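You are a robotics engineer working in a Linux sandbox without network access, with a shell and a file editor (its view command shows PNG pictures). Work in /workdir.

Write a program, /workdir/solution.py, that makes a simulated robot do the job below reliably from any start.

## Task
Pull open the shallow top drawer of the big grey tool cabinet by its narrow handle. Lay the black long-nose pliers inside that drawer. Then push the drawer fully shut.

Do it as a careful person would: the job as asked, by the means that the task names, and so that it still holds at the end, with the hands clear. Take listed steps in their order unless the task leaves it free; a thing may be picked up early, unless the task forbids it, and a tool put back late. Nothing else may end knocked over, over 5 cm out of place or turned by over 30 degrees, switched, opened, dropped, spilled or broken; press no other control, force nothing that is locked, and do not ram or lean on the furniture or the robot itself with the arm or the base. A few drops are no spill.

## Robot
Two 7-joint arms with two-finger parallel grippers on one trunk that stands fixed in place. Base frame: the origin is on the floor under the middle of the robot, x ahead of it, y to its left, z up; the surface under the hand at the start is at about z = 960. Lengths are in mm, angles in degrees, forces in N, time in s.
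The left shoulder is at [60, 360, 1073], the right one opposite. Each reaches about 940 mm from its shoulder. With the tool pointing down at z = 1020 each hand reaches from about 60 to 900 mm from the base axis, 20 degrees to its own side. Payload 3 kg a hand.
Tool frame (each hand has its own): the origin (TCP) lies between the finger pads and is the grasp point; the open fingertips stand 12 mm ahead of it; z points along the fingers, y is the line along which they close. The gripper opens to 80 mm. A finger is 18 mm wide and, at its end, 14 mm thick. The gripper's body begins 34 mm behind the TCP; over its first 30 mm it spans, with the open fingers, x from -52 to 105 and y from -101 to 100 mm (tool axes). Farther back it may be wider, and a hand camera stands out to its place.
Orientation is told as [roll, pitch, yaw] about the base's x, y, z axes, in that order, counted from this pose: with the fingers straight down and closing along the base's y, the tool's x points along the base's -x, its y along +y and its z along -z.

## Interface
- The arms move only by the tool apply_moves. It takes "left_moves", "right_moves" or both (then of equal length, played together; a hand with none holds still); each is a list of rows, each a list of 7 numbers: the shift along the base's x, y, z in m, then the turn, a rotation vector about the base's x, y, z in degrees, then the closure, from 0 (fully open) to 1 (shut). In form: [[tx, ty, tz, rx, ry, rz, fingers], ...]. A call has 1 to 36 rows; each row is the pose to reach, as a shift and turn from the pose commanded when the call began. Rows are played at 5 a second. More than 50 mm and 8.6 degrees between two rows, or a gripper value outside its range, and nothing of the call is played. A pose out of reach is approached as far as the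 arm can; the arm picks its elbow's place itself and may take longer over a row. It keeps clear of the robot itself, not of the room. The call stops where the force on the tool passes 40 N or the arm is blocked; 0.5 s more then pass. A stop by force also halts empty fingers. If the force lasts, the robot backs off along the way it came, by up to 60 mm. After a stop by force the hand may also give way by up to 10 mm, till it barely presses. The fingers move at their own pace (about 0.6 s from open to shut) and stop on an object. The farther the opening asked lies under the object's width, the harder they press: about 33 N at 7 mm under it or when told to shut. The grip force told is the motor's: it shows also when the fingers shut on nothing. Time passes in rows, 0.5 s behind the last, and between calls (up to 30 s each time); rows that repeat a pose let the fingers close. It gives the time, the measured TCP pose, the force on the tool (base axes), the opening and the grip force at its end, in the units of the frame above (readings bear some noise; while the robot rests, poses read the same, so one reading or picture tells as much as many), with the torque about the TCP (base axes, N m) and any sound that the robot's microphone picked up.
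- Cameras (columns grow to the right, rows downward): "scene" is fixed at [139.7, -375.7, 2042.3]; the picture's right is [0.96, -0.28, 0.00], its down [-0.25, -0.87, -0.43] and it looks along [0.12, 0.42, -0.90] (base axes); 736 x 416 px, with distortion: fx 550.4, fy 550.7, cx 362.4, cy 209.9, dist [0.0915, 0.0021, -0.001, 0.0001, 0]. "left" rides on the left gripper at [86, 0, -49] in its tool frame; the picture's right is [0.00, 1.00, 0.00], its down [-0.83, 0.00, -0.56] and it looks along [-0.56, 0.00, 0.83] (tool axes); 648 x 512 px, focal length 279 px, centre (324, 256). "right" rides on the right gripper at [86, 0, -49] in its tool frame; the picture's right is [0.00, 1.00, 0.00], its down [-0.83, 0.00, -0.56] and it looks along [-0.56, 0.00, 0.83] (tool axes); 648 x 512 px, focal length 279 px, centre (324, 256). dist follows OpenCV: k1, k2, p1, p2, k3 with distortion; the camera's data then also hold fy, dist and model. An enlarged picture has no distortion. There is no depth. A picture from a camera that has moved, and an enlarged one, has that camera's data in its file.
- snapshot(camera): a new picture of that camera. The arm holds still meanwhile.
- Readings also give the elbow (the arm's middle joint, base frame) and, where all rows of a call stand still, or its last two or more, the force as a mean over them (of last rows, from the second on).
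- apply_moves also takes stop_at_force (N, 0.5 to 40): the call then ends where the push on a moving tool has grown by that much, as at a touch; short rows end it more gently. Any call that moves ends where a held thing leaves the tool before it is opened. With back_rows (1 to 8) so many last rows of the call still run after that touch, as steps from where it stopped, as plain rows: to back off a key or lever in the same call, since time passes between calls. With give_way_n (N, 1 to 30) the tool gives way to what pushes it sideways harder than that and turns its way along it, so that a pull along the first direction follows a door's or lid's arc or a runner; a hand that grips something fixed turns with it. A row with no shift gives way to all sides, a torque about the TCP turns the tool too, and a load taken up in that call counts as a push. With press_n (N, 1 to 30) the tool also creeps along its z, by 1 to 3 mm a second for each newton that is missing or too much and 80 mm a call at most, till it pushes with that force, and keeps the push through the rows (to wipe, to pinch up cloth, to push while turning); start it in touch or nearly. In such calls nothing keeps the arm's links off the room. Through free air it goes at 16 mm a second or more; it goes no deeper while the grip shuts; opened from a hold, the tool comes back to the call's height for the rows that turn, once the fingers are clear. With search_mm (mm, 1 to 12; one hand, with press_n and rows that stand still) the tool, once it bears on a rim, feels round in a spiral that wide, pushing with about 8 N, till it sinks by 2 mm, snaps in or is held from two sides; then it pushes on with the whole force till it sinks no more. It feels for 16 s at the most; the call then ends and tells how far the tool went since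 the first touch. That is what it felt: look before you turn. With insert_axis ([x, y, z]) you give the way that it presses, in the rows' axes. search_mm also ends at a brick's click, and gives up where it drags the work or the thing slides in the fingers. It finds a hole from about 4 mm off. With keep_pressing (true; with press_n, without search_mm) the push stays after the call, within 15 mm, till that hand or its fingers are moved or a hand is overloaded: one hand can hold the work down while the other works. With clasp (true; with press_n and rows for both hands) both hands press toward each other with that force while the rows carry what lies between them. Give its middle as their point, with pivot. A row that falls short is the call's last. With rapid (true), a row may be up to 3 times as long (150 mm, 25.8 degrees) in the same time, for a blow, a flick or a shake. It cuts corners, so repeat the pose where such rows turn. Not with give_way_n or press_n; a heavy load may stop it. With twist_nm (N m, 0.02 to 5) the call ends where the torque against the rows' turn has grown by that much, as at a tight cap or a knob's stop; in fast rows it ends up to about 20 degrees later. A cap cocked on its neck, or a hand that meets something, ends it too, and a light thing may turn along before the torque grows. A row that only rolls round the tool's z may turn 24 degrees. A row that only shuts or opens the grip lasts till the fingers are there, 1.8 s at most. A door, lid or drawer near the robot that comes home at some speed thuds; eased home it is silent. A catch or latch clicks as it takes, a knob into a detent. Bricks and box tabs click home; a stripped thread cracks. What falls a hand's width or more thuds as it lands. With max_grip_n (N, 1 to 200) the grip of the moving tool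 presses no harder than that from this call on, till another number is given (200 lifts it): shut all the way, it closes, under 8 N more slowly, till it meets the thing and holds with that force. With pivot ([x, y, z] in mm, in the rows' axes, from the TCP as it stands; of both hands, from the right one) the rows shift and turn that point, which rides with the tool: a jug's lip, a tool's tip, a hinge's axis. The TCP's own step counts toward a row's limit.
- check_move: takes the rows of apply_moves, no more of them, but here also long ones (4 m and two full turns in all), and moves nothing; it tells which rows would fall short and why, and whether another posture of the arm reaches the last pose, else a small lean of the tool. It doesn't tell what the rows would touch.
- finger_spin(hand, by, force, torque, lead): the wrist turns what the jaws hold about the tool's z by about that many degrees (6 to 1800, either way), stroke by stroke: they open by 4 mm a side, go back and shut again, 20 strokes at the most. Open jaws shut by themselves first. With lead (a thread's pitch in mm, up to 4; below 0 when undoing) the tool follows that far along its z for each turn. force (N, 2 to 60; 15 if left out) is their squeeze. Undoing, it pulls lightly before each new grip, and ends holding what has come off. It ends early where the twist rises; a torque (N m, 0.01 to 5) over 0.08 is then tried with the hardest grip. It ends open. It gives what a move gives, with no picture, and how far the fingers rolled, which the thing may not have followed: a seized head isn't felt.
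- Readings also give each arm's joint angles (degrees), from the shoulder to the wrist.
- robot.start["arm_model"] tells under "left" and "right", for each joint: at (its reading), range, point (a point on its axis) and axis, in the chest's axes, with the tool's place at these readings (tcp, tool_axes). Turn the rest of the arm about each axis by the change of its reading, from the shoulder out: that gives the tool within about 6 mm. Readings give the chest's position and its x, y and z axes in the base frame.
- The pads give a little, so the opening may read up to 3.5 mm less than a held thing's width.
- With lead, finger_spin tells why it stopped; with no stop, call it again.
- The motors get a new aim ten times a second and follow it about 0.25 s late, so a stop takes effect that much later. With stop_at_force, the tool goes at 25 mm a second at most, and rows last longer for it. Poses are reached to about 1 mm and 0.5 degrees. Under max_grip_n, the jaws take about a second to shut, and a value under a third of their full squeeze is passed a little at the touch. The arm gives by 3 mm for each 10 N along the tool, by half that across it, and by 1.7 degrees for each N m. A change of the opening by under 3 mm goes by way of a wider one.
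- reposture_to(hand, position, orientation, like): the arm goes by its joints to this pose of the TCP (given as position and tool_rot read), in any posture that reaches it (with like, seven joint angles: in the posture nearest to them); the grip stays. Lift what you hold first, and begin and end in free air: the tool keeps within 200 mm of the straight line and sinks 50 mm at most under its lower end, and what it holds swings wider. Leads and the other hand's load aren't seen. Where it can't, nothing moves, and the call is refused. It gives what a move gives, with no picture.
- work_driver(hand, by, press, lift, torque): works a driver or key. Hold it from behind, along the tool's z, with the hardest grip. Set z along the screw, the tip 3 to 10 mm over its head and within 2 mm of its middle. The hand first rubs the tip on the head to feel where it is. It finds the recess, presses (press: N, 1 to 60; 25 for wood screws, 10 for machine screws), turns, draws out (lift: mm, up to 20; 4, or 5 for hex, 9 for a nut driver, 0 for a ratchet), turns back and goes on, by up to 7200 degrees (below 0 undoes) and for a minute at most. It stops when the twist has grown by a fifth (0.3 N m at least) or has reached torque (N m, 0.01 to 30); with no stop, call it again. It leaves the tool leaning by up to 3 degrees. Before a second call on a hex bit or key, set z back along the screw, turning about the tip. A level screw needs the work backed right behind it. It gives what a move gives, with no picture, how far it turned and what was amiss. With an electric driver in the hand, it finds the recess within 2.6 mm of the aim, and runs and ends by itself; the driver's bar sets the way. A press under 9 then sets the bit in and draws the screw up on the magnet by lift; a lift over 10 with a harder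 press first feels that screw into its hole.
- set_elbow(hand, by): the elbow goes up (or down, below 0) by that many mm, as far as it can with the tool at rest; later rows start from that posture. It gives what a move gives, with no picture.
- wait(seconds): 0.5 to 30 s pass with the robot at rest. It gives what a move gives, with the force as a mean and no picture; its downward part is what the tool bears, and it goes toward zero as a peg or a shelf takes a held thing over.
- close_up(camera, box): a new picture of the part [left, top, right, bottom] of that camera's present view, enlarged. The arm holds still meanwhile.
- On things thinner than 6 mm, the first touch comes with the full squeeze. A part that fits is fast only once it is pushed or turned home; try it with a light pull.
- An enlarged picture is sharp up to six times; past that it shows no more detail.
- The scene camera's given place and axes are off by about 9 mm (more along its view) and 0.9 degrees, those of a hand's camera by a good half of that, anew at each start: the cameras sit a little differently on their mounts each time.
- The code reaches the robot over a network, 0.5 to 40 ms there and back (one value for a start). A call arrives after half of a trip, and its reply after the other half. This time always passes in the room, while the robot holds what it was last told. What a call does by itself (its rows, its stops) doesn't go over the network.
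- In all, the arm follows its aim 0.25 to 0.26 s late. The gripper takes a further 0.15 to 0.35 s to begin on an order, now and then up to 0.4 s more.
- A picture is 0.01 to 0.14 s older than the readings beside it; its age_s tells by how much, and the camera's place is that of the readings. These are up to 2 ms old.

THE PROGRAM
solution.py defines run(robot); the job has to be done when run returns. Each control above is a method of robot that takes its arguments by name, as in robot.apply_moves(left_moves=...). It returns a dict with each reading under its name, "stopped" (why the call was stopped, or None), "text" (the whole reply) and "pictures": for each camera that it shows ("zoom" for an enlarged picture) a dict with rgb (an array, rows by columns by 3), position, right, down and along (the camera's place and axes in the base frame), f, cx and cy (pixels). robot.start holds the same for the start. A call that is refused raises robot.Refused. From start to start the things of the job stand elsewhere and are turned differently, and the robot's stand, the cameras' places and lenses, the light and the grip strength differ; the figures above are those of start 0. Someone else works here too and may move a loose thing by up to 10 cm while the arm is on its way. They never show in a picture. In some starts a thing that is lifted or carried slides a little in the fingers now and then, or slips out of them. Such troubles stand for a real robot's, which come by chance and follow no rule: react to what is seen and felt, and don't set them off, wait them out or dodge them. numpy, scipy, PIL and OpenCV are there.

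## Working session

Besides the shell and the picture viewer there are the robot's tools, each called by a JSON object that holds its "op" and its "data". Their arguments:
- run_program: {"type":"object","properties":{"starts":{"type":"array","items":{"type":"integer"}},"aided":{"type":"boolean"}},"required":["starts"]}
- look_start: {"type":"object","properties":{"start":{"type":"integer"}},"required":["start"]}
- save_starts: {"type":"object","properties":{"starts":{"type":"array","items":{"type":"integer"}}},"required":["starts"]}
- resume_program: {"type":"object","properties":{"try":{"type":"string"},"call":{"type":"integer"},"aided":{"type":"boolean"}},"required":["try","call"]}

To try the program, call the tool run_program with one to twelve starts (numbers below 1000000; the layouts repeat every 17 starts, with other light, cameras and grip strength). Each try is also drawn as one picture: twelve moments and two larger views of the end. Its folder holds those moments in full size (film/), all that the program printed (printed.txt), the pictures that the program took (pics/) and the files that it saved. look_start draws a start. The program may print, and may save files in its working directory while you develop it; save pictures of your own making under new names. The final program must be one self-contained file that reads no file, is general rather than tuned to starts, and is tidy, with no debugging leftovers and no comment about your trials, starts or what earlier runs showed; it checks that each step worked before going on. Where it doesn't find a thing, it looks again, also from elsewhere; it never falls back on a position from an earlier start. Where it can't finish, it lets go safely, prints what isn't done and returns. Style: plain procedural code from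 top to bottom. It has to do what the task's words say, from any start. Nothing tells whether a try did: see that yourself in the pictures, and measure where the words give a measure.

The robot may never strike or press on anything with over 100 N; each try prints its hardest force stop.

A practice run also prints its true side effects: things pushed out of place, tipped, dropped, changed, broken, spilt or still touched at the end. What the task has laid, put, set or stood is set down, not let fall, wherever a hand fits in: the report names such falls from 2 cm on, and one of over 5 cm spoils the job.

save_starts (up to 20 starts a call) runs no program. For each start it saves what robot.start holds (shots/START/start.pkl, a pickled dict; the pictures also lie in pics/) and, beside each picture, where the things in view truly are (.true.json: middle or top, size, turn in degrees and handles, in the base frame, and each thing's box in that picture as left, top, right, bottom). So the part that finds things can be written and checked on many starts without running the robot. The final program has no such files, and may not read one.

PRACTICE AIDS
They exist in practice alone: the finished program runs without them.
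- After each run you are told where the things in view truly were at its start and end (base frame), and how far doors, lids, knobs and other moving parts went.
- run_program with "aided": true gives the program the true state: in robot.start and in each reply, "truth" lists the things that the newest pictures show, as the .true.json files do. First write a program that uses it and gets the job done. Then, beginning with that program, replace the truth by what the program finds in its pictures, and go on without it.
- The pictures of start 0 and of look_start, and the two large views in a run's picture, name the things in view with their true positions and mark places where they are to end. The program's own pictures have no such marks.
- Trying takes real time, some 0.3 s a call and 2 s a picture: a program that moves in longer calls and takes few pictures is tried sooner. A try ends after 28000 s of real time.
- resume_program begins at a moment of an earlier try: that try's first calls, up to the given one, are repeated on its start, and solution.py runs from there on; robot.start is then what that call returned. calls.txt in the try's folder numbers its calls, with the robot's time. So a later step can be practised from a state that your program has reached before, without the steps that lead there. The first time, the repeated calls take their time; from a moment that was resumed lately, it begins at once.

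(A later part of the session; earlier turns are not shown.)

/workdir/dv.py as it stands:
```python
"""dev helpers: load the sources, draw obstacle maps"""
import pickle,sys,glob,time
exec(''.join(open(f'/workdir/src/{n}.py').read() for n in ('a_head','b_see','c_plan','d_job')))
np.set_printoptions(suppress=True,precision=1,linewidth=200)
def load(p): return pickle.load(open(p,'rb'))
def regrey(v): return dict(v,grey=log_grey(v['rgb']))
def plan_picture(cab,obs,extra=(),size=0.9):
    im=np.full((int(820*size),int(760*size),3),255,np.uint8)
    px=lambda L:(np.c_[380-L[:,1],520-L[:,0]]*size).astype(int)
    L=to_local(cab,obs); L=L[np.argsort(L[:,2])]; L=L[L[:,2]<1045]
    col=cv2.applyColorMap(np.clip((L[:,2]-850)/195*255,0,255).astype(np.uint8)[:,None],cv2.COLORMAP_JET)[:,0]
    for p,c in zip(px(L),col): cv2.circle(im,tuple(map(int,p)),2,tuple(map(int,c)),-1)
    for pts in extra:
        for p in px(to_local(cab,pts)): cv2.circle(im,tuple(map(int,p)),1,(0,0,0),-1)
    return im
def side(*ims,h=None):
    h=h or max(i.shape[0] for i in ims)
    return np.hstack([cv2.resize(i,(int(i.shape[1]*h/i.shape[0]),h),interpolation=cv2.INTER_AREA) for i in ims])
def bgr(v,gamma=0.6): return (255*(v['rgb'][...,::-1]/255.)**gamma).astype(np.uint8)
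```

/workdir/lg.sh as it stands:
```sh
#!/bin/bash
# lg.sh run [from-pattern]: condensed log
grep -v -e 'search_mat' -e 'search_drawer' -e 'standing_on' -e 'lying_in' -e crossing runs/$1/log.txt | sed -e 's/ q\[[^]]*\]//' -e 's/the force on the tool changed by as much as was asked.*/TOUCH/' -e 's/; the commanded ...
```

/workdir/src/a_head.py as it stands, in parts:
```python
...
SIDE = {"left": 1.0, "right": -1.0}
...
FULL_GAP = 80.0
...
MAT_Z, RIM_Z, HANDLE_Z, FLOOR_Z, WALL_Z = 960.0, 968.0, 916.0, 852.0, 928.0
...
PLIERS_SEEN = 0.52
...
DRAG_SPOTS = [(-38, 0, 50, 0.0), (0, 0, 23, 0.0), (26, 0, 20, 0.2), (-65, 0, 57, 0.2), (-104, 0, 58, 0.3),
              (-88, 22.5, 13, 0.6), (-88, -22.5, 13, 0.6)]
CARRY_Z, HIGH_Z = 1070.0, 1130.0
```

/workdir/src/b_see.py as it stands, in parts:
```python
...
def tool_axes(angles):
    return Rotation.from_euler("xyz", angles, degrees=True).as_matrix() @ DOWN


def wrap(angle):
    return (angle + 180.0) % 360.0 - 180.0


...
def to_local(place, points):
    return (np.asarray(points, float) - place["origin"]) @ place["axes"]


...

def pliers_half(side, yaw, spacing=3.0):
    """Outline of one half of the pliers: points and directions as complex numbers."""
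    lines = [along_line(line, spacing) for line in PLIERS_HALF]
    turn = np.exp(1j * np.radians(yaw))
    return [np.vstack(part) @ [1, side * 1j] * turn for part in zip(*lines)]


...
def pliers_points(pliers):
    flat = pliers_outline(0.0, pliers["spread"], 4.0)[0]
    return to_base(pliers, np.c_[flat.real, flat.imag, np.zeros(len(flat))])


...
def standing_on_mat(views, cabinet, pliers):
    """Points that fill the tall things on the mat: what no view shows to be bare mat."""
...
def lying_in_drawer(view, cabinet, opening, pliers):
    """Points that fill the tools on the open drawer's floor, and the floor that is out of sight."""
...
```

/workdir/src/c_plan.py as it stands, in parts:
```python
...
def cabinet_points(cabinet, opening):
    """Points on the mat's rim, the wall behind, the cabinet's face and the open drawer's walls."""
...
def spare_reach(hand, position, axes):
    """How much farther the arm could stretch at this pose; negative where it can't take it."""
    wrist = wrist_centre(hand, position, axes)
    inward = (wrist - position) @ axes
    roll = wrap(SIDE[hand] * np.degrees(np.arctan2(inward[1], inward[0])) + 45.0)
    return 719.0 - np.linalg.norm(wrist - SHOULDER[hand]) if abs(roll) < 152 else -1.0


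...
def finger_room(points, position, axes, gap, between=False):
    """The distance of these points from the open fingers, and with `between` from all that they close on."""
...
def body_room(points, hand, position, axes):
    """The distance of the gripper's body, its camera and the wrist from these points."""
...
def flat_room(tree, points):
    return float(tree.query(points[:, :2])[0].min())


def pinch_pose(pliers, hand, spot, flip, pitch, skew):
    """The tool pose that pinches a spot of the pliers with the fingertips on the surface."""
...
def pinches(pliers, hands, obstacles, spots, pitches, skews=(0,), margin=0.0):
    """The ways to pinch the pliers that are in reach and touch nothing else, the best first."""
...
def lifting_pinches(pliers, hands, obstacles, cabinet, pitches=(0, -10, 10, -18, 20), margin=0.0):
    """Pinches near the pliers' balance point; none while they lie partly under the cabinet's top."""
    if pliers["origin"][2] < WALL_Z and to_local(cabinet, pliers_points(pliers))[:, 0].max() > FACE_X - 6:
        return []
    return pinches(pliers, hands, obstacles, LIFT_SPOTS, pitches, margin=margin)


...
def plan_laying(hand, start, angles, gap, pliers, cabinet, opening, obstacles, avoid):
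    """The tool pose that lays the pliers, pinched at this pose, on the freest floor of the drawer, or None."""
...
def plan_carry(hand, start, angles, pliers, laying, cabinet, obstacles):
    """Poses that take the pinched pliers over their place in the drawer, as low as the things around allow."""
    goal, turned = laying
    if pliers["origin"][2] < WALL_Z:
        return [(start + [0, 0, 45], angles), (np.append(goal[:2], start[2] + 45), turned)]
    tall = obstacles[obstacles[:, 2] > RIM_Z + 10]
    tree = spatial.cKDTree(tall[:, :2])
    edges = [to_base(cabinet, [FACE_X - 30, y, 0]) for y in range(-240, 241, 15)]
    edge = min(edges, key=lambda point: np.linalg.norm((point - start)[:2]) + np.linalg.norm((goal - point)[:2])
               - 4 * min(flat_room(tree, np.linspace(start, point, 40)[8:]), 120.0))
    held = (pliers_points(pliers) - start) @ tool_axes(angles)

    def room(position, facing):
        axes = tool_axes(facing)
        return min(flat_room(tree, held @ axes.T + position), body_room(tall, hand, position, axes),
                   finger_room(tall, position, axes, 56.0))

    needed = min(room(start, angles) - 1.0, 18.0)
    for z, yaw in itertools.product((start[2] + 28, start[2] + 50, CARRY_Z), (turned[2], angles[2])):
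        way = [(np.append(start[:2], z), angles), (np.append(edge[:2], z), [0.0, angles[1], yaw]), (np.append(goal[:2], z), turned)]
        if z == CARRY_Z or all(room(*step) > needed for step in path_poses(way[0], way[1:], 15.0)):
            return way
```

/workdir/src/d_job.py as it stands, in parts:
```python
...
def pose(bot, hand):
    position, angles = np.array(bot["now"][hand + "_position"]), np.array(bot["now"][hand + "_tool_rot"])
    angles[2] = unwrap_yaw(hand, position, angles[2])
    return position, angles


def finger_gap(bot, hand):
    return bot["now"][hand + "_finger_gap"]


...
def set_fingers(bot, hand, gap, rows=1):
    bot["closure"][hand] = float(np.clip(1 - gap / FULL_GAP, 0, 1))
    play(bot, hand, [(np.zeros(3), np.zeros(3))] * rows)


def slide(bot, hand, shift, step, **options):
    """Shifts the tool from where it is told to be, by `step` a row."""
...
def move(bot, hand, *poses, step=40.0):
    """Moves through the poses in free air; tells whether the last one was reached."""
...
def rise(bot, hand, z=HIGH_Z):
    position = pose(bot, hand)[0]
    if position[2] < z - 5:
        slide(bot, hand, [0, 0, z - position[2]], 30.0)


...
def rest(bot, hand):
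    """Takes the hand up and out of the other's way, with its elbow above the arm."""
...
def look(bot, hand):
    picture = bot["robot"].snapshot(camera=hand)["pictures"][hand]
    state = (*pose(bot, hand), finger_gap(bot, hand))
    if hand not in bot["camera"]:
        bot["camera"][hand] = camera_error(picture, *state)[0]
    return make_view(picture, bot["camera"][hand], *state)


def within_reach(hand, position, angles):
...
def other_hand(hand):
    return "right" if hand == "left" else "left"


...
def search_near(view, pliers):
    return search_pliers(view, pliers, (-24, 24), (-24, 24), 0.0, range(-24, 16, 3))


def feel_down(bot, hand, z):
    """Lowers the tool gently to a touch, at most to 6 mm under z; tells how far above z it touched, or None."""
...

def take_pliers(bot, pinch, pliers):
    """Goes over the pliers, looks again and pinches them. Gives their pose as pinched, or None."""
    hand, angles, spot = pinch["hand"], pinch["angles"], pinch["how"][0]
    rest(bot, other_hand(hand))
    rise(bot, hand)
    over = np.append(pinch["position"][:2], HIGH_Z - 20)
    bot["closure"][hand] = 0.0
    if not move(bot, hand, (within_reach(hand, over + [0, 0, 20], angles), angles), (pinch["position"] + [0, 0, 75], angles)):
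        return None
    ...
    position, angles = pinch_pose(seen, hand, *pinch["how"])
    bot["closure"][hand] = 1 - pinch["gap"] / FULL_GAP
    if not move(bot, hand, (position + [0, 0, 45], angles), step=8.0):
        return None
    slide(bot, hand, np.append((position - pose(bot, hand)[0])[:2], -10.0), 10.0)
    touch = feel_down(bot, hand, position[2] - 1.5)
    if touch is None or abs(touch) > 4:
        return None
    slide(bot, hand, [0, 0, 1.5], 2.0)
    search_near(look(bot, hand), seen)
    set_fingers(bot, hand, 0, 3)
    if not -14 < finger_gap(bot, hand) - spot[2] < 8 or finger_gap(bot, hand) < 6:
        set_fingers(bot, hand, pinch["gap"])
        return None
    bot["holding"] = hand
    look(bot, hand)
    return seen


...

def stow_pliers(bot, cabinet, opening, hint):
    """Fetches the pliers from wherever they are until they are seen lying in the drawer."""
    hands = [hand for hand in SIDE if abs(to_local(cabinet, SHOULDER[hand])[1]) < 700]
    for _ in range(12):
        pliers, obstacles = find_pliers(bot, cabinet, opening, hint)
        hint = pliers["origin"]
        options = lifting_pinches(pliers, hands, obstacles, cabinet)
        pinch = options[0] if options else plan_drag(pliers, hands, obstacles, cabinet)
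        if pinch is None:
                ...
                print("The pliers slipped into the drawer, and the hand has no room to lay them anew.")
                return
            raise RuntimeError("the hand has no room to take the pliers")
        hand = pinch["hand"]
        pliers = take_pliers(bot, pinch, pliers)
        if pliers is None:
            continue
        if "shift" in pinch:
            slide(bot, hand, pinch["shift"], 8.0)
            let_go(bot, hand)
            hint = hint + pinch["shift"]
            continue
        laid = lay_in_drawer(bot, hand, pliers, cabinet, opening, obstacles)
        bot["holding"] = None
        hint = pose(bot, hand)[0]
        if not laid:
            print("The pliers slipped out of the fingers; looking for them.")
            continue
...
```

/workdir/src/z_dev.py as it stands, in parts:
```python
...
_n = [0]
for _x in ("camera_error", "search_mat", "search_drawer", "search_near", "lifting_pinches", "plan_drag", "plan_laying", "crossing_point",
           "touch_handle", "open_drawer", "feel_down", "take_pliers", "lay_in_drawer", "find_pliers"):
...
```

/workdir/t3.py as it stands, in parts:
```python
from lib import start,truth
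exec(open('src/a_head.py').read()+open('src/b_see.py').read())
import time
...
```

```bash
cd /workdir && cat > ed.py <<'E'
def sub(path, old, new):
    path='/workdir/src/'+path
    s=open(path).read(); assert s.count(old)==1,(path,old,s.count(old)); open(path,'w').write(s.replace(old,new))
def block(path, a, b, new):
    path='/workdir/src/'+path
    s=open(path).read(); i=s.index(a); j=s.index(b,i) if b else len(s); open(path,'w').write(s[:i]+new+s[j:])
E
cat > build.sh <<'E'
cd /workdir; cat src/a_head.py src/b_see.py src/c_plan.py src/d_job.py > solution.py
[ "$1" = dev ] && cat src/z_dev.py >> solution.py
mkdir -p /tmp/chk && cd /tmp/chk && python3 -c "import runpy; runpy.run_path('/workdir/solution.py')" && (python3 -m pyflakes /workdir/solution.py 2>/dev/null; echo built)
E
python3 - <<'E'
from ed import *
sub('b_see.py','def pliers_half','''def path_poses(start, poses, step):
    """The poses of a path through these corners, cut into steps that fit a row."""
    path = [start]
    for position, angles in poses:
        first, turn = path[-1]
        count = int(max(np.linalg.norm(position - first) / step, np.abs(np.subtract(angles, turn)).sum() / 8.0)) + 1
        path += zip(np.linspace(first, position, count + 1)[1:], np.linspace(turn, angles, count + 1)[1:])
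    return path


def pliers_half''')
block('d_job.py','def take_pliers','def stow_pliers','''def still_there(bot, hand, pliers):
    """The pliers as the hand sees them now, or None if they are not about where they were."""
    seen = search_near(look(bot, hand), pliers)
    moved = np.linalg.norm(seen["origin"] - pliers["origin"]) > 11 or abs(wrap(seen["yaw"] - pliers["yaw"])) > 6
    return None if moved or seen["score"] < PLIERS_SEEN else seen


def take_pliers(bot, pinch, pliers):
    """Goes over the pliers, looks again and pinches them. Gives their pose as pinched, or None."""
    hand, angles, spot = pinch["hand"], pinch["angles"], pinch["how"][0]
    rest(bot, other_hand(hand))
    rise(bot, hand)
    over = np.append(pinch["position"][:2], HIGH_Z)
    bot["closure"][hand] = 0.0
    if not move(bot, hand, (within_reach(hand, over, angles), angles), (pinch["position"] + [0, 0, 75], angles)):
        return None
    pliers = still_there(bot, hand, pliers)
    if pliers is None:
        return None
    position, angles = pinch_pose(pliers, hand, *pinch["how"])
    bot["closure"][hand] = 1 - pinch["gap"] / FULL_GAP
    if not move(bot, hand, (position + [0, 0, 45], angles), step=8.0):
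        return None
    slide(bot, hand, np.append((position - pose(bot, hand)[0])[:2], -10.0), 10.0)
    touch = feel_down(bot, hand, position[2])
    if touch is None or abs(touch) > 3.5 or still_there(bot, hand, pliers) is None:
        return None
    set_fingers(bot, hand, 0, 3)
    if abs(finger_gap(bot, hand) - spot[2]) > 7:
        set_fingers(bot, hand, pinch["gap"])
        return None
    bot["holding"] = hand
    return pliers


def holds(bot, hand):
    return finger_gap(bot, hand) > 3 and "left the tool" not in (bot["now"]["stopped"] or "")


def let_go(bot, hand):
    set_fingers(bot, hand, min(finger_gap(bot, hand) + 14, FULL_GAP))
    bot["holding"] = None
    slide(bot, hand, [0, 0, 30], 10.0)


def lay_in_drawer(bot, hand, pliers, cabinet, opening, obstacles):
    """Carries the pinched pliers to a free place in the drawer; tells whether they were set down there."""
    start, angles = pose(bot, hand)
    gap, tried, touches = finger_gap(bot, hand) + 14, [], []
    for _ in range(3):
        laying = plan_laying(hand, start, angles, gap, pliers, cabinet, opening, obstacles, tried)
        if laying is None:
            break
        goal, turned = laying
        if tried:
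            way = [(np.append(tried[-1][:2], goal[2] + 50), pose(bot, hand)[1]), (goal + [0, 0, 50], turned)]
        else:
            way = plan_carry(hand, start, angles, pliers, laying, cabinet, obstacles)
        corners = [way[0], *way, way[-1]]
        arrived = move(bot, hand, *corners, (goal + [0, 0, 42], turned), step=32.0)
        if holds(bot, hand) and not arrived:
            raise RuntimeError("the pliers did not get over their place in the drawer")
        touch = feel_down(bot, hand, goal[2]) if holds(bot, hand) else None
        if not holds(bot, hand):
            return False
        # A touch as high as at another place means that the pliers hang low, not that a tool lies under them.
        if touch is not None and (touch < 8 or any(abs(touch - other) < 2 and touch < 16 for other in touches)):
            let_go(bot, hand)
            return True
        tried.append(goal)
        touches += [] if touch is None else [touch]
    raise RuntimeError("no free place for the pliers was found in the drawer")


''')
sub('d_job.py','''            slide(bot, hand, pinch["shift"], 8.0)
''','''            slide(bot, hand, [0, 0, 1.5], 2.0)
            slide(bot, hand, pinch["shift"], 10.0)
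''')
sub('z_dev.py','"crossing_point"','"plan_carry"')
E
./build.sh dev; python3 -m pyflakes --version; grep -n "def path_poses\|def plan_carry\|def carry" solution.py; grep -o "stopped in row [0-9]* (left hand): the held[^']*" runs/009_start1/log.txt | head -1; grep -n "stopped" runs/009_start1/calls.txt | head -3
```

```text
built
89:def path_poses(start, poses, step):
522:def plan_carry(hand, start, angles, pliers, laying, cabinet, obstacles):
stopped in row 4 (left hand): the held thing left the tool; the commanded pose is now the measured one
python3.13: No module named pyflakes
```

```bash
cd /workdir && python3 - <<'E'
from ed import *
sub('d_job.py','''(bot["now"]["stopped"] or "")''','''bot["now"]["text"]''')
E
cat > t6.py <<'E'
from dv import *
d='runs/009_start9/'
a,m=load(d+'02_standing_on_mat.pkl'); b,l=load(d+'03_lying_in_drawer.pkl')
view,cab,opening,pl=b
obs=np.vstack([cabinet_points(cab,opening),m,l])
t=time.time(); o=lifting_pinches(pl,['left','right'],obs,cab); print(time.time()-t,o[0])
p=o[0]
t=time.time(); lay=plan_laying(p['hand'],p['position'],p['angles'],64,pl,cab,opening,obs,[]); print(time.time()-t,lay)
t=time.time(); w=plan_carry(p['hand'],p['position'],p['angles'],pl,lay,cab,obs); print(time.time()-t,w)
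E
python3 t6.py && ./build.sh dev
```

```text
0.14405608177185059 {'cost': np.float64(0.646383510709152), 'hand': 'left', 'how': ((-38, 0, 50, 0.0), 0, 10, 0), 'gap': 76, 'position': array([794.7, 102.4, 973.4]), 'angles': array([   0.,   10., -146.])}
1.413888931274414 (array([493.4, -50.7, 865.4]), array([   0. ,    8. , -180.2]))
0.15440917015075684 [(array([ 794.7,  102.4, 1070. ]), array([   0.,   10., -146.])), (array([ 591.4,  109. , 1070. ]), [0.0, np.float64(10.0), np.float64(-180.19999999999996)]), (array([ 493.4,  -50.7, 1070. ]), array([   0. ,    8. , -180.2]))]
built
```

```bash
cd /workdir && cat >> t6.py <<'E'
tall=obs[obs[:,2]>RIM_Z+10]; tree=spatial.cKDTree(tall[:,:2]); start,angles=p['position'],p['angles']
held = (pliers_points(pl) - start) @ tool_axes(angles)
ex=[]
for z in (1001,1023):
  way=[(np.append(a[:2],z),b) for a,b in w]
  for pos,f in path_poses(way[0],way[1:],40):
    ax=tool_axes(f); print(pos,round(flat_room(tree,held@ax.T+pos)),round(body_room(tall,'left',pos,ax)),round(finger_room(tall,pos,ax,56.)))
    ex.append(held@ax.T+pos)
cv2.imwrite('v1.png',side(plan_picture(cab,obs,ex[:14:3]),*[bgr(v) for v in a[0][:2]],h=480))
E
python3 t6.py | tail -28
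```

```text
0.1406841278076172 {'cost': np.float64(0.646383510709152), 'hand': 'left', 'how': ((-38, 0, 50, 0.0), 0, 10, 0), 'gap': 76, 'position': array([794.7, 102.4, 973.4]), 'angles': array([   0.,   10., -146.])}
0.8679423332214355 (array([493.4, -50.7, 865.4]), array([   0. ,    8. , -180.2]))
0.14376544952392578 [(array([ 794.7,  102.4, 1070. ]), array([   0.,   10., -146.])), (array([ 591.4,  109. , 1070. ]), [0.0, np.float64(10.0), np.float64(-180.19999999999996)]), (array([ 493.4,  -50.7, 1070. ]), array([   0. ,    8. , -180.2]))]
[ 794.7  102.4 1001. ] 54 35 110
[ 760.8  103.5 1001. ] 61 47 78
[ 726.9  104.6 1001. ] 75 9 55
[ 693.1  105.7 1001. ] 83 0 49
[ 659.2  106.8 1001. ] 84 8 59
[ 625.3  107.9 1001. ] 85 35 81
[ 591.4  109.  1001. ] 87 79 113
[ 571.8   77.  1001. ] 68 62 100
[ 552.2   45.1 1001. ] 65 54 100
[ 532.6   13.2 1001. ] 81 68 100
[ 513.   -18.7 1001. ] 68 62 100
[ 493.4  -50.7 1001. ] 61 49 100
[ 794.7  102.4 1023. ] 54 39 112
[ 760.8  103.5 1023. ] 61 53 81
[ 726.9  104.6 1023. ] 75 17 57
[ 693.1  105.7 1023. ] 83 13 49
[ 659.2  106.8 1023. ] 84 22 59
[ 625.3  107.9 1023. ] 85 42 81
[ 591.4  109.  1023. ] 87 82 113
[ 571.8   77.  1023. ] 68 68 100
[ 552.2   45.1 1023. ] 65 61 100
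[ 532.6   13.2 1023. ] 81 74 100
[ 513.   -18.7 1023. ] 68 68 100
[ 493.4  -50.7 1023. ] 61 56 100
```

```bash
cd /workdir && python3 - <<'E'
from ed import *
sub('c_plan.py','(start[2] + 28, start[2] + 50, CARRY_Z)','np.linspace(start[2] + 28, CARRY_Z, 5)')
E
./build.sh dev
```

```text
built
```

{"op": "run_program", "data": {"starts": [1,3,2], "aided": true}}

```text
start 1: the program ran to its end; ended at 153 s after 69 calls; force stops 0; side effects: none; picture: runs/013_start1/film.png
truly, at the start (base frame, mm): top tool cabinet drawer middle [601.0, -130.0, 872.0], slid to 0.0 (shut 0.0, open 375.0); long-nose pliers middle [734.0, 67.0, 966.0], turned 157.0 degrees; hand brush middle [560.0, -224.0, 999.0], turned -90.0 degrees; dustpan middle [760.0, -274.0, 992.0], turned -90.0 degrees; pliers handle middle [734.0, 43.0, 966.0], turned to -0.0 degrees (shut 0.0, open 30.0); second tool cabinet drawer middle [601.0, -130.0, 779.0], slid to 0.0 (shut 0.0, open 375.0)
truly, at the end (base frame, mm): top tool cabinet drawer middle [601.0, -130.0, 872.0], slid to -0.0 (shut 0.0, open 375.0); long-nose pliers middle [609.0, -40.0, 858.0], turned -179.0 degrees; hand brush middle [560.0, -224.0, 999.0], turned -90.0 degrees
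truly, parts that move: top tool cabinet drawer slides from 0 (shut) to 375 (open) mm: 0 at the start, 0 to 253.6 on the way, -0 at the end; pliers handle turns from 0 (shut) to 30 (open) degrees: -0 at the start, -0 to -0 on the way, -0 at the end; second tool cabinet drawer slides from 0 (shut) to 375 (open) mm: 0 at the start, 0 to 0 on the way, 0 at the end; third tool cabinet drawer slides from 0 (shut) to 375 (open) mm: 0 at the start, 0 to 0 on the way, 0 at the end; fourth tool cabinet drawer slides from 0 (shut) to 375 (open) mm: 0 at the start, 0 to 0 on the way, 0 at the end; top right small parts cabinet drawer slides from 0 (shut) to 117 (open) mm: 0 at the start, 0 to 0 on the way, 0 at the end; middle right small parts cabinet drawer slides from 0 (shut) to 117 (open) mm: 0 at the start, 0 to 0 on the way, 0 at the end; bottom right small parts cabinet drawer slides from 0 (shut) to 117 (open) mm: 0 at the start, 0 to 0 on the way, 0 at the end
The pliers slipped out of the fingers; looking for them.
Done: the pliers lie in the top drawer and it is shut.

start 3: the program ran to its end; ended at 86 s after 25 calls; force stops 0; side effects: none; picture: runs/013_start3/film.png
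truly, at the start (base frame, mm): top tool cabinet drawer middle [701.0, -130.0, 872.0], slid to 0.0 (shut 0.0, open 375.0); long-nose pliers middle [820.0, 166.0, 966.0], turned 9.0 degrees; hand brush middle [660.0, -65.0, 999.0], turned -90.0 degrees; pliers handle middle [808.0, 187.0, 966.0], turned to 0.3 degrees (shut 0.0, open 30.0); dustpan middle [860.0, -115.0, 992.0], turned -90.0 degrees; pinion gear middle [906.0, 387.0, 912.0], turned 83.0 degrees; pinion gear middle [903.0, 412.0, 912.0], turned -9.0 degrees; pinion gear middle [933.0, 383.0, 912.0], turned -37.0 degrees; pinion gear middle [908.0, 443.0, 912.0], turned 115.0 degrees; second tool cabinet drawer middle [701.0, -130.0, 779.0], slid to 0.0 (shut 0.0, open 375.0); pinion gear middle [937.0, 413.0, 912.0], turned -113.0 degrees; top right small parts cabinet drawer middle [950.0, 413.0, 925.0], slid to 0.0 (shut 0.0, open 117.0)
truly, at the end (base frame, mm): top tool cabinet drawer middle [414.0, -130.0, 872.0], slid to 287.5 (shut 0.0, open 375.0); long-nose pliers middle [820.0, 166.0, 966.0], turned 9.0 degrees; top tool cabinet drawer inside top [503.0, -130.0, 852.0], turned -90.0 degrees
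truly, parts that move: top tool cabinet drawer slides from 0 (shut) to 375 (open) mm: 0 at the start, 0 to 287.5 on the way, 287.5 at the end; pliers handle turns from 0 (shut) to 30 (open) degrees: 0.3 at the start, 0.3 to 0.3 on the way, 0.3 at the end; second tool cabinet drawer slides from 0 (shut) to 375 (open) mm: 0 at the start, 0 to 0 on the way, 0 at the end; top right small parts cabinet drawer slides from 0 (shut) to 117 (open) mm: 0 at the start, 0 to 0 on the way, 0 at the end; third tool cabinet drawer slides from 0 (shut) to 375 (open) mm: 0 at the start, 0 to 0 on the way, 0 at the end; fourth tool cabinet drawer slides from 0 (shut) to 375 (open) mm: 0 at the start, 0 to 0 on the way, 0 at the end
Stopped because the hand has no room to take the pliers. Not done: lay the pliers in it, shut the drawer.

start 2: the program ran to its end; ended at 96 s after 40 calls; force stops 0; side effects: none; picture: runs/013_start2/film.png
truly, at the start (base frame, mm): top tool cabinet drawer middle [751.0, -480.0, 872.0], slid to 0.0 (shut 0.0, open 375.0); long-nose pliers middle [916.0, -246.0, 966.0], turned 170.0 degrees; hand brush middle [710.0, -588.0, 999.0], turned -90.0 degrees
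truly, at the end (base frame, mm): top tool cabinet drawer middle [463.0, -480.0, 872.0], slid to 288.4 (shut 0.0, open 375.0); long-nose pliers middle [916.0, -246.0, 966.0], turned 170.0 degrees; top tool cabinet drawer inside top [553.0, -480.0, 852.0], turned -90.0 degrees
truly, parts that move: top tool cabinet drawer slides from 0 (shut) to 375 (open) mm: 0 at the start, 0 to 288.4 on the way, 288.4 at the end; parts scale tare button slides from 0 (shut) to 2 (open) mm: -0 at the start, -0 to -0 on the way, -0 at the end; second tool cabinet drawer slides from 0 (shut) to 375 (open) mm: 0 at the start, 0 to 0 on the way, 0 at the end; pliers handle turns from 0 (shut) to 30 (open) degrees: -0 at the start, -0 to -0 on the way, -0 at the end; third tool cabinet drawer slides from 0 (shut) to 375 (open) mm: 0 at the start, 0 to 0 on the way, 0 at the end; fourth tool cabinet drawer slides from 0 (shut) to 375 (open) mm: 0 at the start, 0 to 0 on the way, 0 at the end; top right small parts cabinet drawer slides from 0 (shut) to 117 (open) mm: 0 at the start, 0 to 0 on the way, 0 at the end; middle right small parts cabinet drawer slides from 0 (shut) to 117 (open) mm: 0 at the start, 0 to 0 on the way, 0 at the end
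Stopped because the hand has no room to take the pliers. Not done: lay the pliers in it, shut the drawer.
```

```bash
cd /workdir && for s in 1 2 3; do echo == $s; ./lg.sh 013_start$s 190 | sed -n '/open_drawer/,/touch_handle/p' | grep -e '\*' -e 'held thing' -e truth | uniq | grep -v plan_carry; done; cat > t7.py <<'E'
from dv import *
ims=[]
for d in sys.argv[1:]:
    a,m=load(sorted(glob.glob(f'runs/{d}/*_standing_on_mat.pkl'))[-1]); b,l=load(sorted(glob.glob(f'runs/{d}/*_lying_in_drawer.pkl'))[-1])
    view,cab,opening,pl=b
    obs=np.vstack([cabinet_points(cab,opening),m,l])
    ims.append(side(plan_picture(cab,obs,[pliers_points(pl)]),*[bgr(v) for v in a[0][:2]],h=420))
cv2.imwrite('v1.png',np.vstack(ims))
E
python3 t7.py 013_start2 013_start3
```

```text
== 1
*open_drawer -> 253.80
  #truth [734.0, 67.0, 966.0] yaw 157.0 tilt 0 pivot [696.0, 74.0, 960.0] open -0.0
*find_pliers -> [{origin:[694.6  72.9 966.5], yaw:156.39, spread:0.26, score:0.79}, arr(11327, 3)]
*lifting_pinches -> [{cost:0.06, hand:left, how:[[-38, 0, 50, 0.00], 180, 0, 0], gap:76, position:[729.5  57.7 972. ], angles:[  0.    0.  -23.6]}, {cost:0.28, hand:left, how:[[-38, 0, 50, 0
  #truth [734.0, 67.0, 966.0] yaw 157.0 tilt 0 pivot [696.0, 74.0, 960.0] open -0.0
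  *search_near -> {origin:[696.7  73.7 966.5], yaw:156.29, spread:0.00, score:0.85}
  *feel_down -> 0.20
  #truth [734.0, 67.0, 966.0] yaw 157.0 tilt 0 pivot [696.0, 74.0, 960.0] open -0.0
  *search_near -> {origin:[699.2  72.5 966.5], yaw:156.53, spread:0.87, score:0.83}
*take_pliers -> {origin:[696.7  73.7 966.5], yaw:156.29, spread:0.00, score:0.85}
  *plan_laying -> [[354.  -49.1 864.4], [ 0.  -0.1 -0.2]]
      74.0 l n21 [628.6, 49.4, 1018.4] [-0.1, -0.4, -15.3] F[-0.1, 0.0, 1.5] g0.1 ['stopped in row 8 (left hand): the held thing left the tool
*lay_in_drawer -> False
  #truth [731.0, 52.0, 966.0] yaw 154.0 tilt 0 pivot [693.0, 61.0, 960.0] open -0.0
*find_pliers -> [{origin:[692.5  59.4 966.5], yaw:153.56, spread:0.44, score:0.78}, arr(11091, 3)]
*lifting_pinches -> [{cost:0.07, hand:left, how:[[-38, 0, 50, 0.00], 180, 0, 0], gap:76, position:[726.5  42.5 972. ], angles:[  0.    0.  -26.4]}, {cost:0.29, hand:left, how:[[-38, 0, 50, 0
  #truth [731.0, 52.0, 966.0] yaw 154.0 tilt 0 pivot [693.0, 61.0, 960.0] open -0.0
  *search_near -> {origin:[694.6  60.3 966.5], yaw:153.48, spread:0.19, score:0.84}
  *feel_down -> 0.40
  #truth [731.0, 52.0, 966.0] yaw 154.0 tilt 0 pivot [693.0, 61.0, 960.0] open -0.0
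  *search_near -> {origin:[696.6  59.2 966.5], yaw:153.52, spread:0.94, score:0.84}
*take_pliers -> {origin:[694.6  60.3 966.5], yaw:153.48, spread:0.19, score:0.84}
  *plan_laying -> [[354.  -49.1 864.4], [ 0.  -0.4 -0.2]]
  *feel_down -> -0.00
*lay_in_drawer -> True
  #truth [354.0, -40.0, 858.0] yaw -179.0 tilt 0 pivot [316.0, -50.0, 853.0] open -0.0
*touch_handle -> -253.29
== 2
*open_drawer -> 288.39
  #truth [916.0, -246.0, 966.0] yaw 170.0 tilt 0 pivot [877.0, -248.0, 960.0] open -0.0
*find_pliers -> [{origin:[ 878.8 -247.9  966.5], yaw:168.53, spread:0.00, score:0.74}, arr(12252, 3)]
*lifting_pinches -> []
*plan_drag -> {cost:1.11, hand:right, how:[[0, 0, 23, 0.00], 180, -18, 0], gap:49, position:[ 878.8 -247.9  974.2], angles:[  0.  -18.  -11.5], shift:[-120.    0.    0.]}
  #truth [916.0, -246.0, 966.0] yaw 170.0 tilt 0 pivot [877.0, -248.0, 960.0] open -0.0
  *search_near -> {origin:[ 878.8 -248.1  966.5], yaw:169.47, spread:0.09, score:0.83}
  *feel_down -> 0.31
  #truth [916.0, -246.0, 966.0] yaw 170.0 tilt 0 pivot [877.0, -248.0, 960.0] open -0.0
  *search_near -> {origin:[ 890.7 -250.6  966.5], yaw:169.64, spread:4.66, score:0.65}
*take_pliers -> None
  #truth [916.0, -246.0, 966.0] yaw 170.0 tilt 0 pivot [877.0, -248.0, 960.0] open -0.0
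*find_pliers -> [{origin:[ 878.8 -248.4  966.5], yaw:168.75, spread:1.03, score:0.77}, arr(12163, 3)]
*lifting_pinches -> []
*plan_drag -> None
== 3
*open_drawer -> 287.50
  #truth [820.0, 166.0, 966.0] yaw 9.0 tilt 0 pivot [856.0, 181.0, 960.0] open 0.3
*find_pliers -> [{origin:[856.7 181.8 966.5], yaw:8.29, spread:0.00, score:0.82}, arr(12781, 3)]
*lifting_pinches -> []
*plan_drag -> None
```

View /workdir/v1.png

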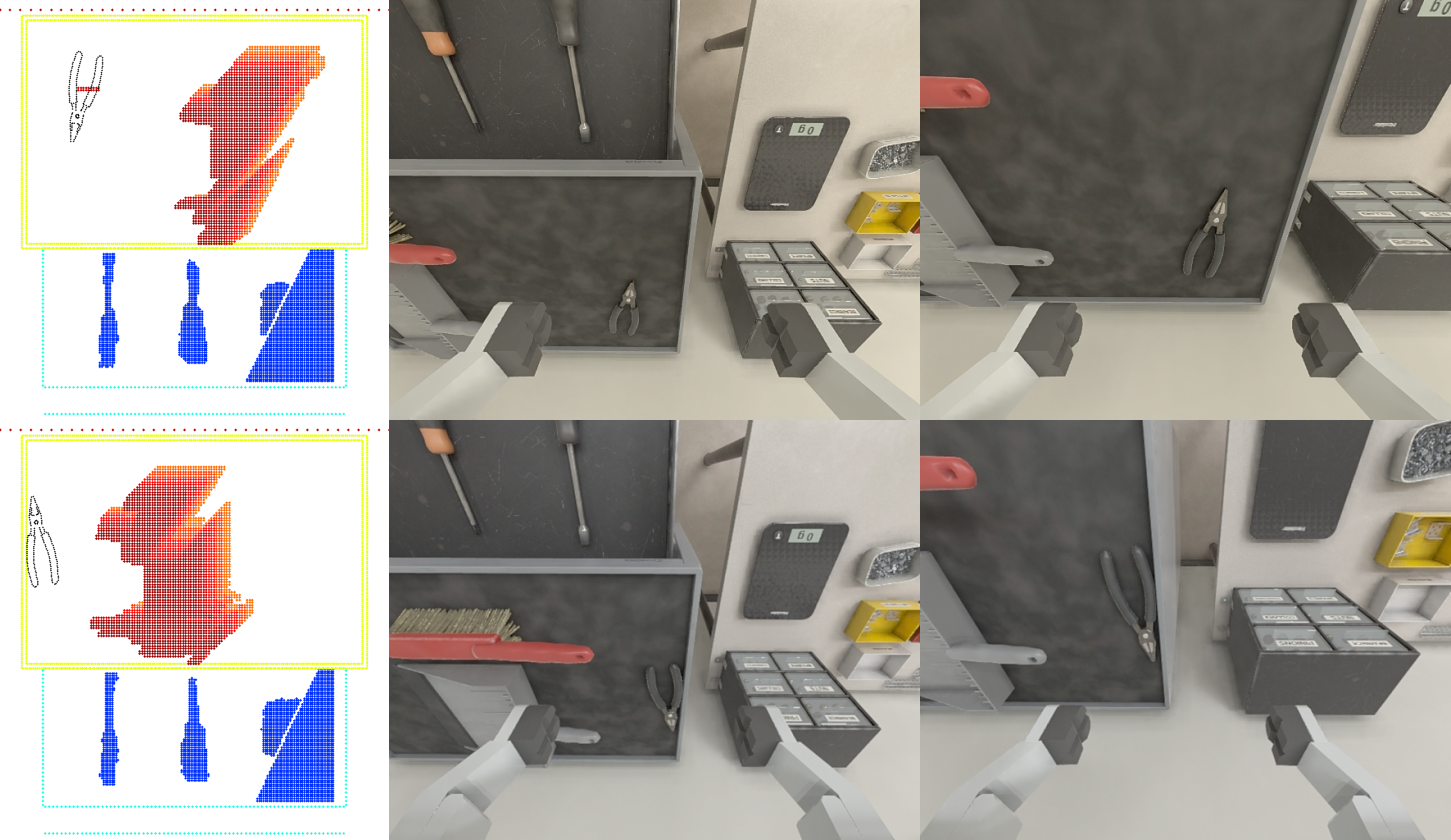

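```bash
cd /workdir && cat > t8.py <<'E'
from dv import *
def case(d,k=-1):
    a,m=load(sorted(glob.glob(f'runs/{d}/*_standing_on_mat.pkl'))[k]); b,l=load(sorted(glob.glob(f'runs/{d}/*_lying_in_drawer.pkl'))[k])
    view,cab,opening,pl=b
    views=[regrey(v) for v in a[0]]
    obs=np.vstack([cabinet_points(cab,opening),standing_on_mat(views,cab,pl),lying_in_drawer(view,cab,opening,pl)])
    return views,cab,opening,pl,obs
if __name__=='__main__':
    views,cab,opening,pl,obs=case('013_start3')
    o=pinches(pl, SIDE, obs, DRAG_SPOTS, (0, -18, 15, 26, 35, 42), (0, -25, 25))
    print(len(o)); [print(x) for x in o[:5]]
    out=pliers_points(pl)
    for flip in (0,180):
      for pitch in (0,-18,15):
        p,a=pinch_pose(pl,'left',DRAG_SPOTS[-1],flip,pitch,0); ax=tool_axes(a)
        print(flip,pitch,to_local(cab,p),round(spare_reach('left',p,ax)),round(spare_reach('left',p+[0,0,70],ax)),[round(finger_room(out,p,ax,g),1) for g in (25,31,39,49)],round(body_room(obs,'left',p,ax)))
E
python3 t8.py
```

```text
6
{'cost': np.float64(2.7060101324052654), 'hand': 'left', 'how': ((-88, -22.5, 13, 0.6), 0, -18, 0), 'gap': 31, 'position': array([772.9, 146.9, 974.2]), 'angles': array([  0. , -18. ,   8.3])}
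{'cost': np.float64(2.8527372962271), 'hand': 'left', 'how': ((-88, -22.5, 13, 0.6), 180, 26, 0), 'gap': 31, 'position': array([772.9, 146.9, 974.7]), 'angles': array([   0. ,   26. , -171.7])}
{'cost': np.float64(3.2563385752722147), 'hand': 'left', 'how': ((-88, -22.5, 13, 0.6), 0, 0, -25), 'gap': 39, 'position': array([772.9, 146.9, 972. ]), 'angles': array([  0. ,   0. , -16.7])}
{'cost': np.float64(3.314255545258429), 'hand': 'left', 'how': ((-88, -22.5, 13, 0.6), 180, 15, 0), 'gap': 31, 'position': array([772.9, 146.9, 973.9]), 'angles': array([   0. ,   15. , -171.7])}
{'cost': np.float64(3.706338575272212), 'hand': 'left', 'how': ((-88, -22.5, 13, 0.6), 180, 0, -25), 'gap': 39, 'position': array([772.9, 146.9, 972. ]), 'angles': array([   0. ,    0. , -196.7])}
0 0 [236.6 274.2 972. ] 54 40 [5.2, 8.2, 4.2, 0.0] 1
0 -18 [236.6 274.2 974.2] 112 100 [5.3, 8.3, 4.3, 0.0] 15
0 15 [236.6 274.2 973.9] 1 -14 [5.1, 8.1, 4.1, 0.0] 0
180 0 [236.6 274.2 972. ] 54 40 [5.2, 8.2, 4.2, 0.0] 1
180 -18 [236.6 274.2 974.2] -10 -25 [5.1, 8.1, 4.1, 0.0] 0
180 15 [236.6 274.2 973.9] 103 90 [5.3, 8.3, 4.3, 0.0] 12
```

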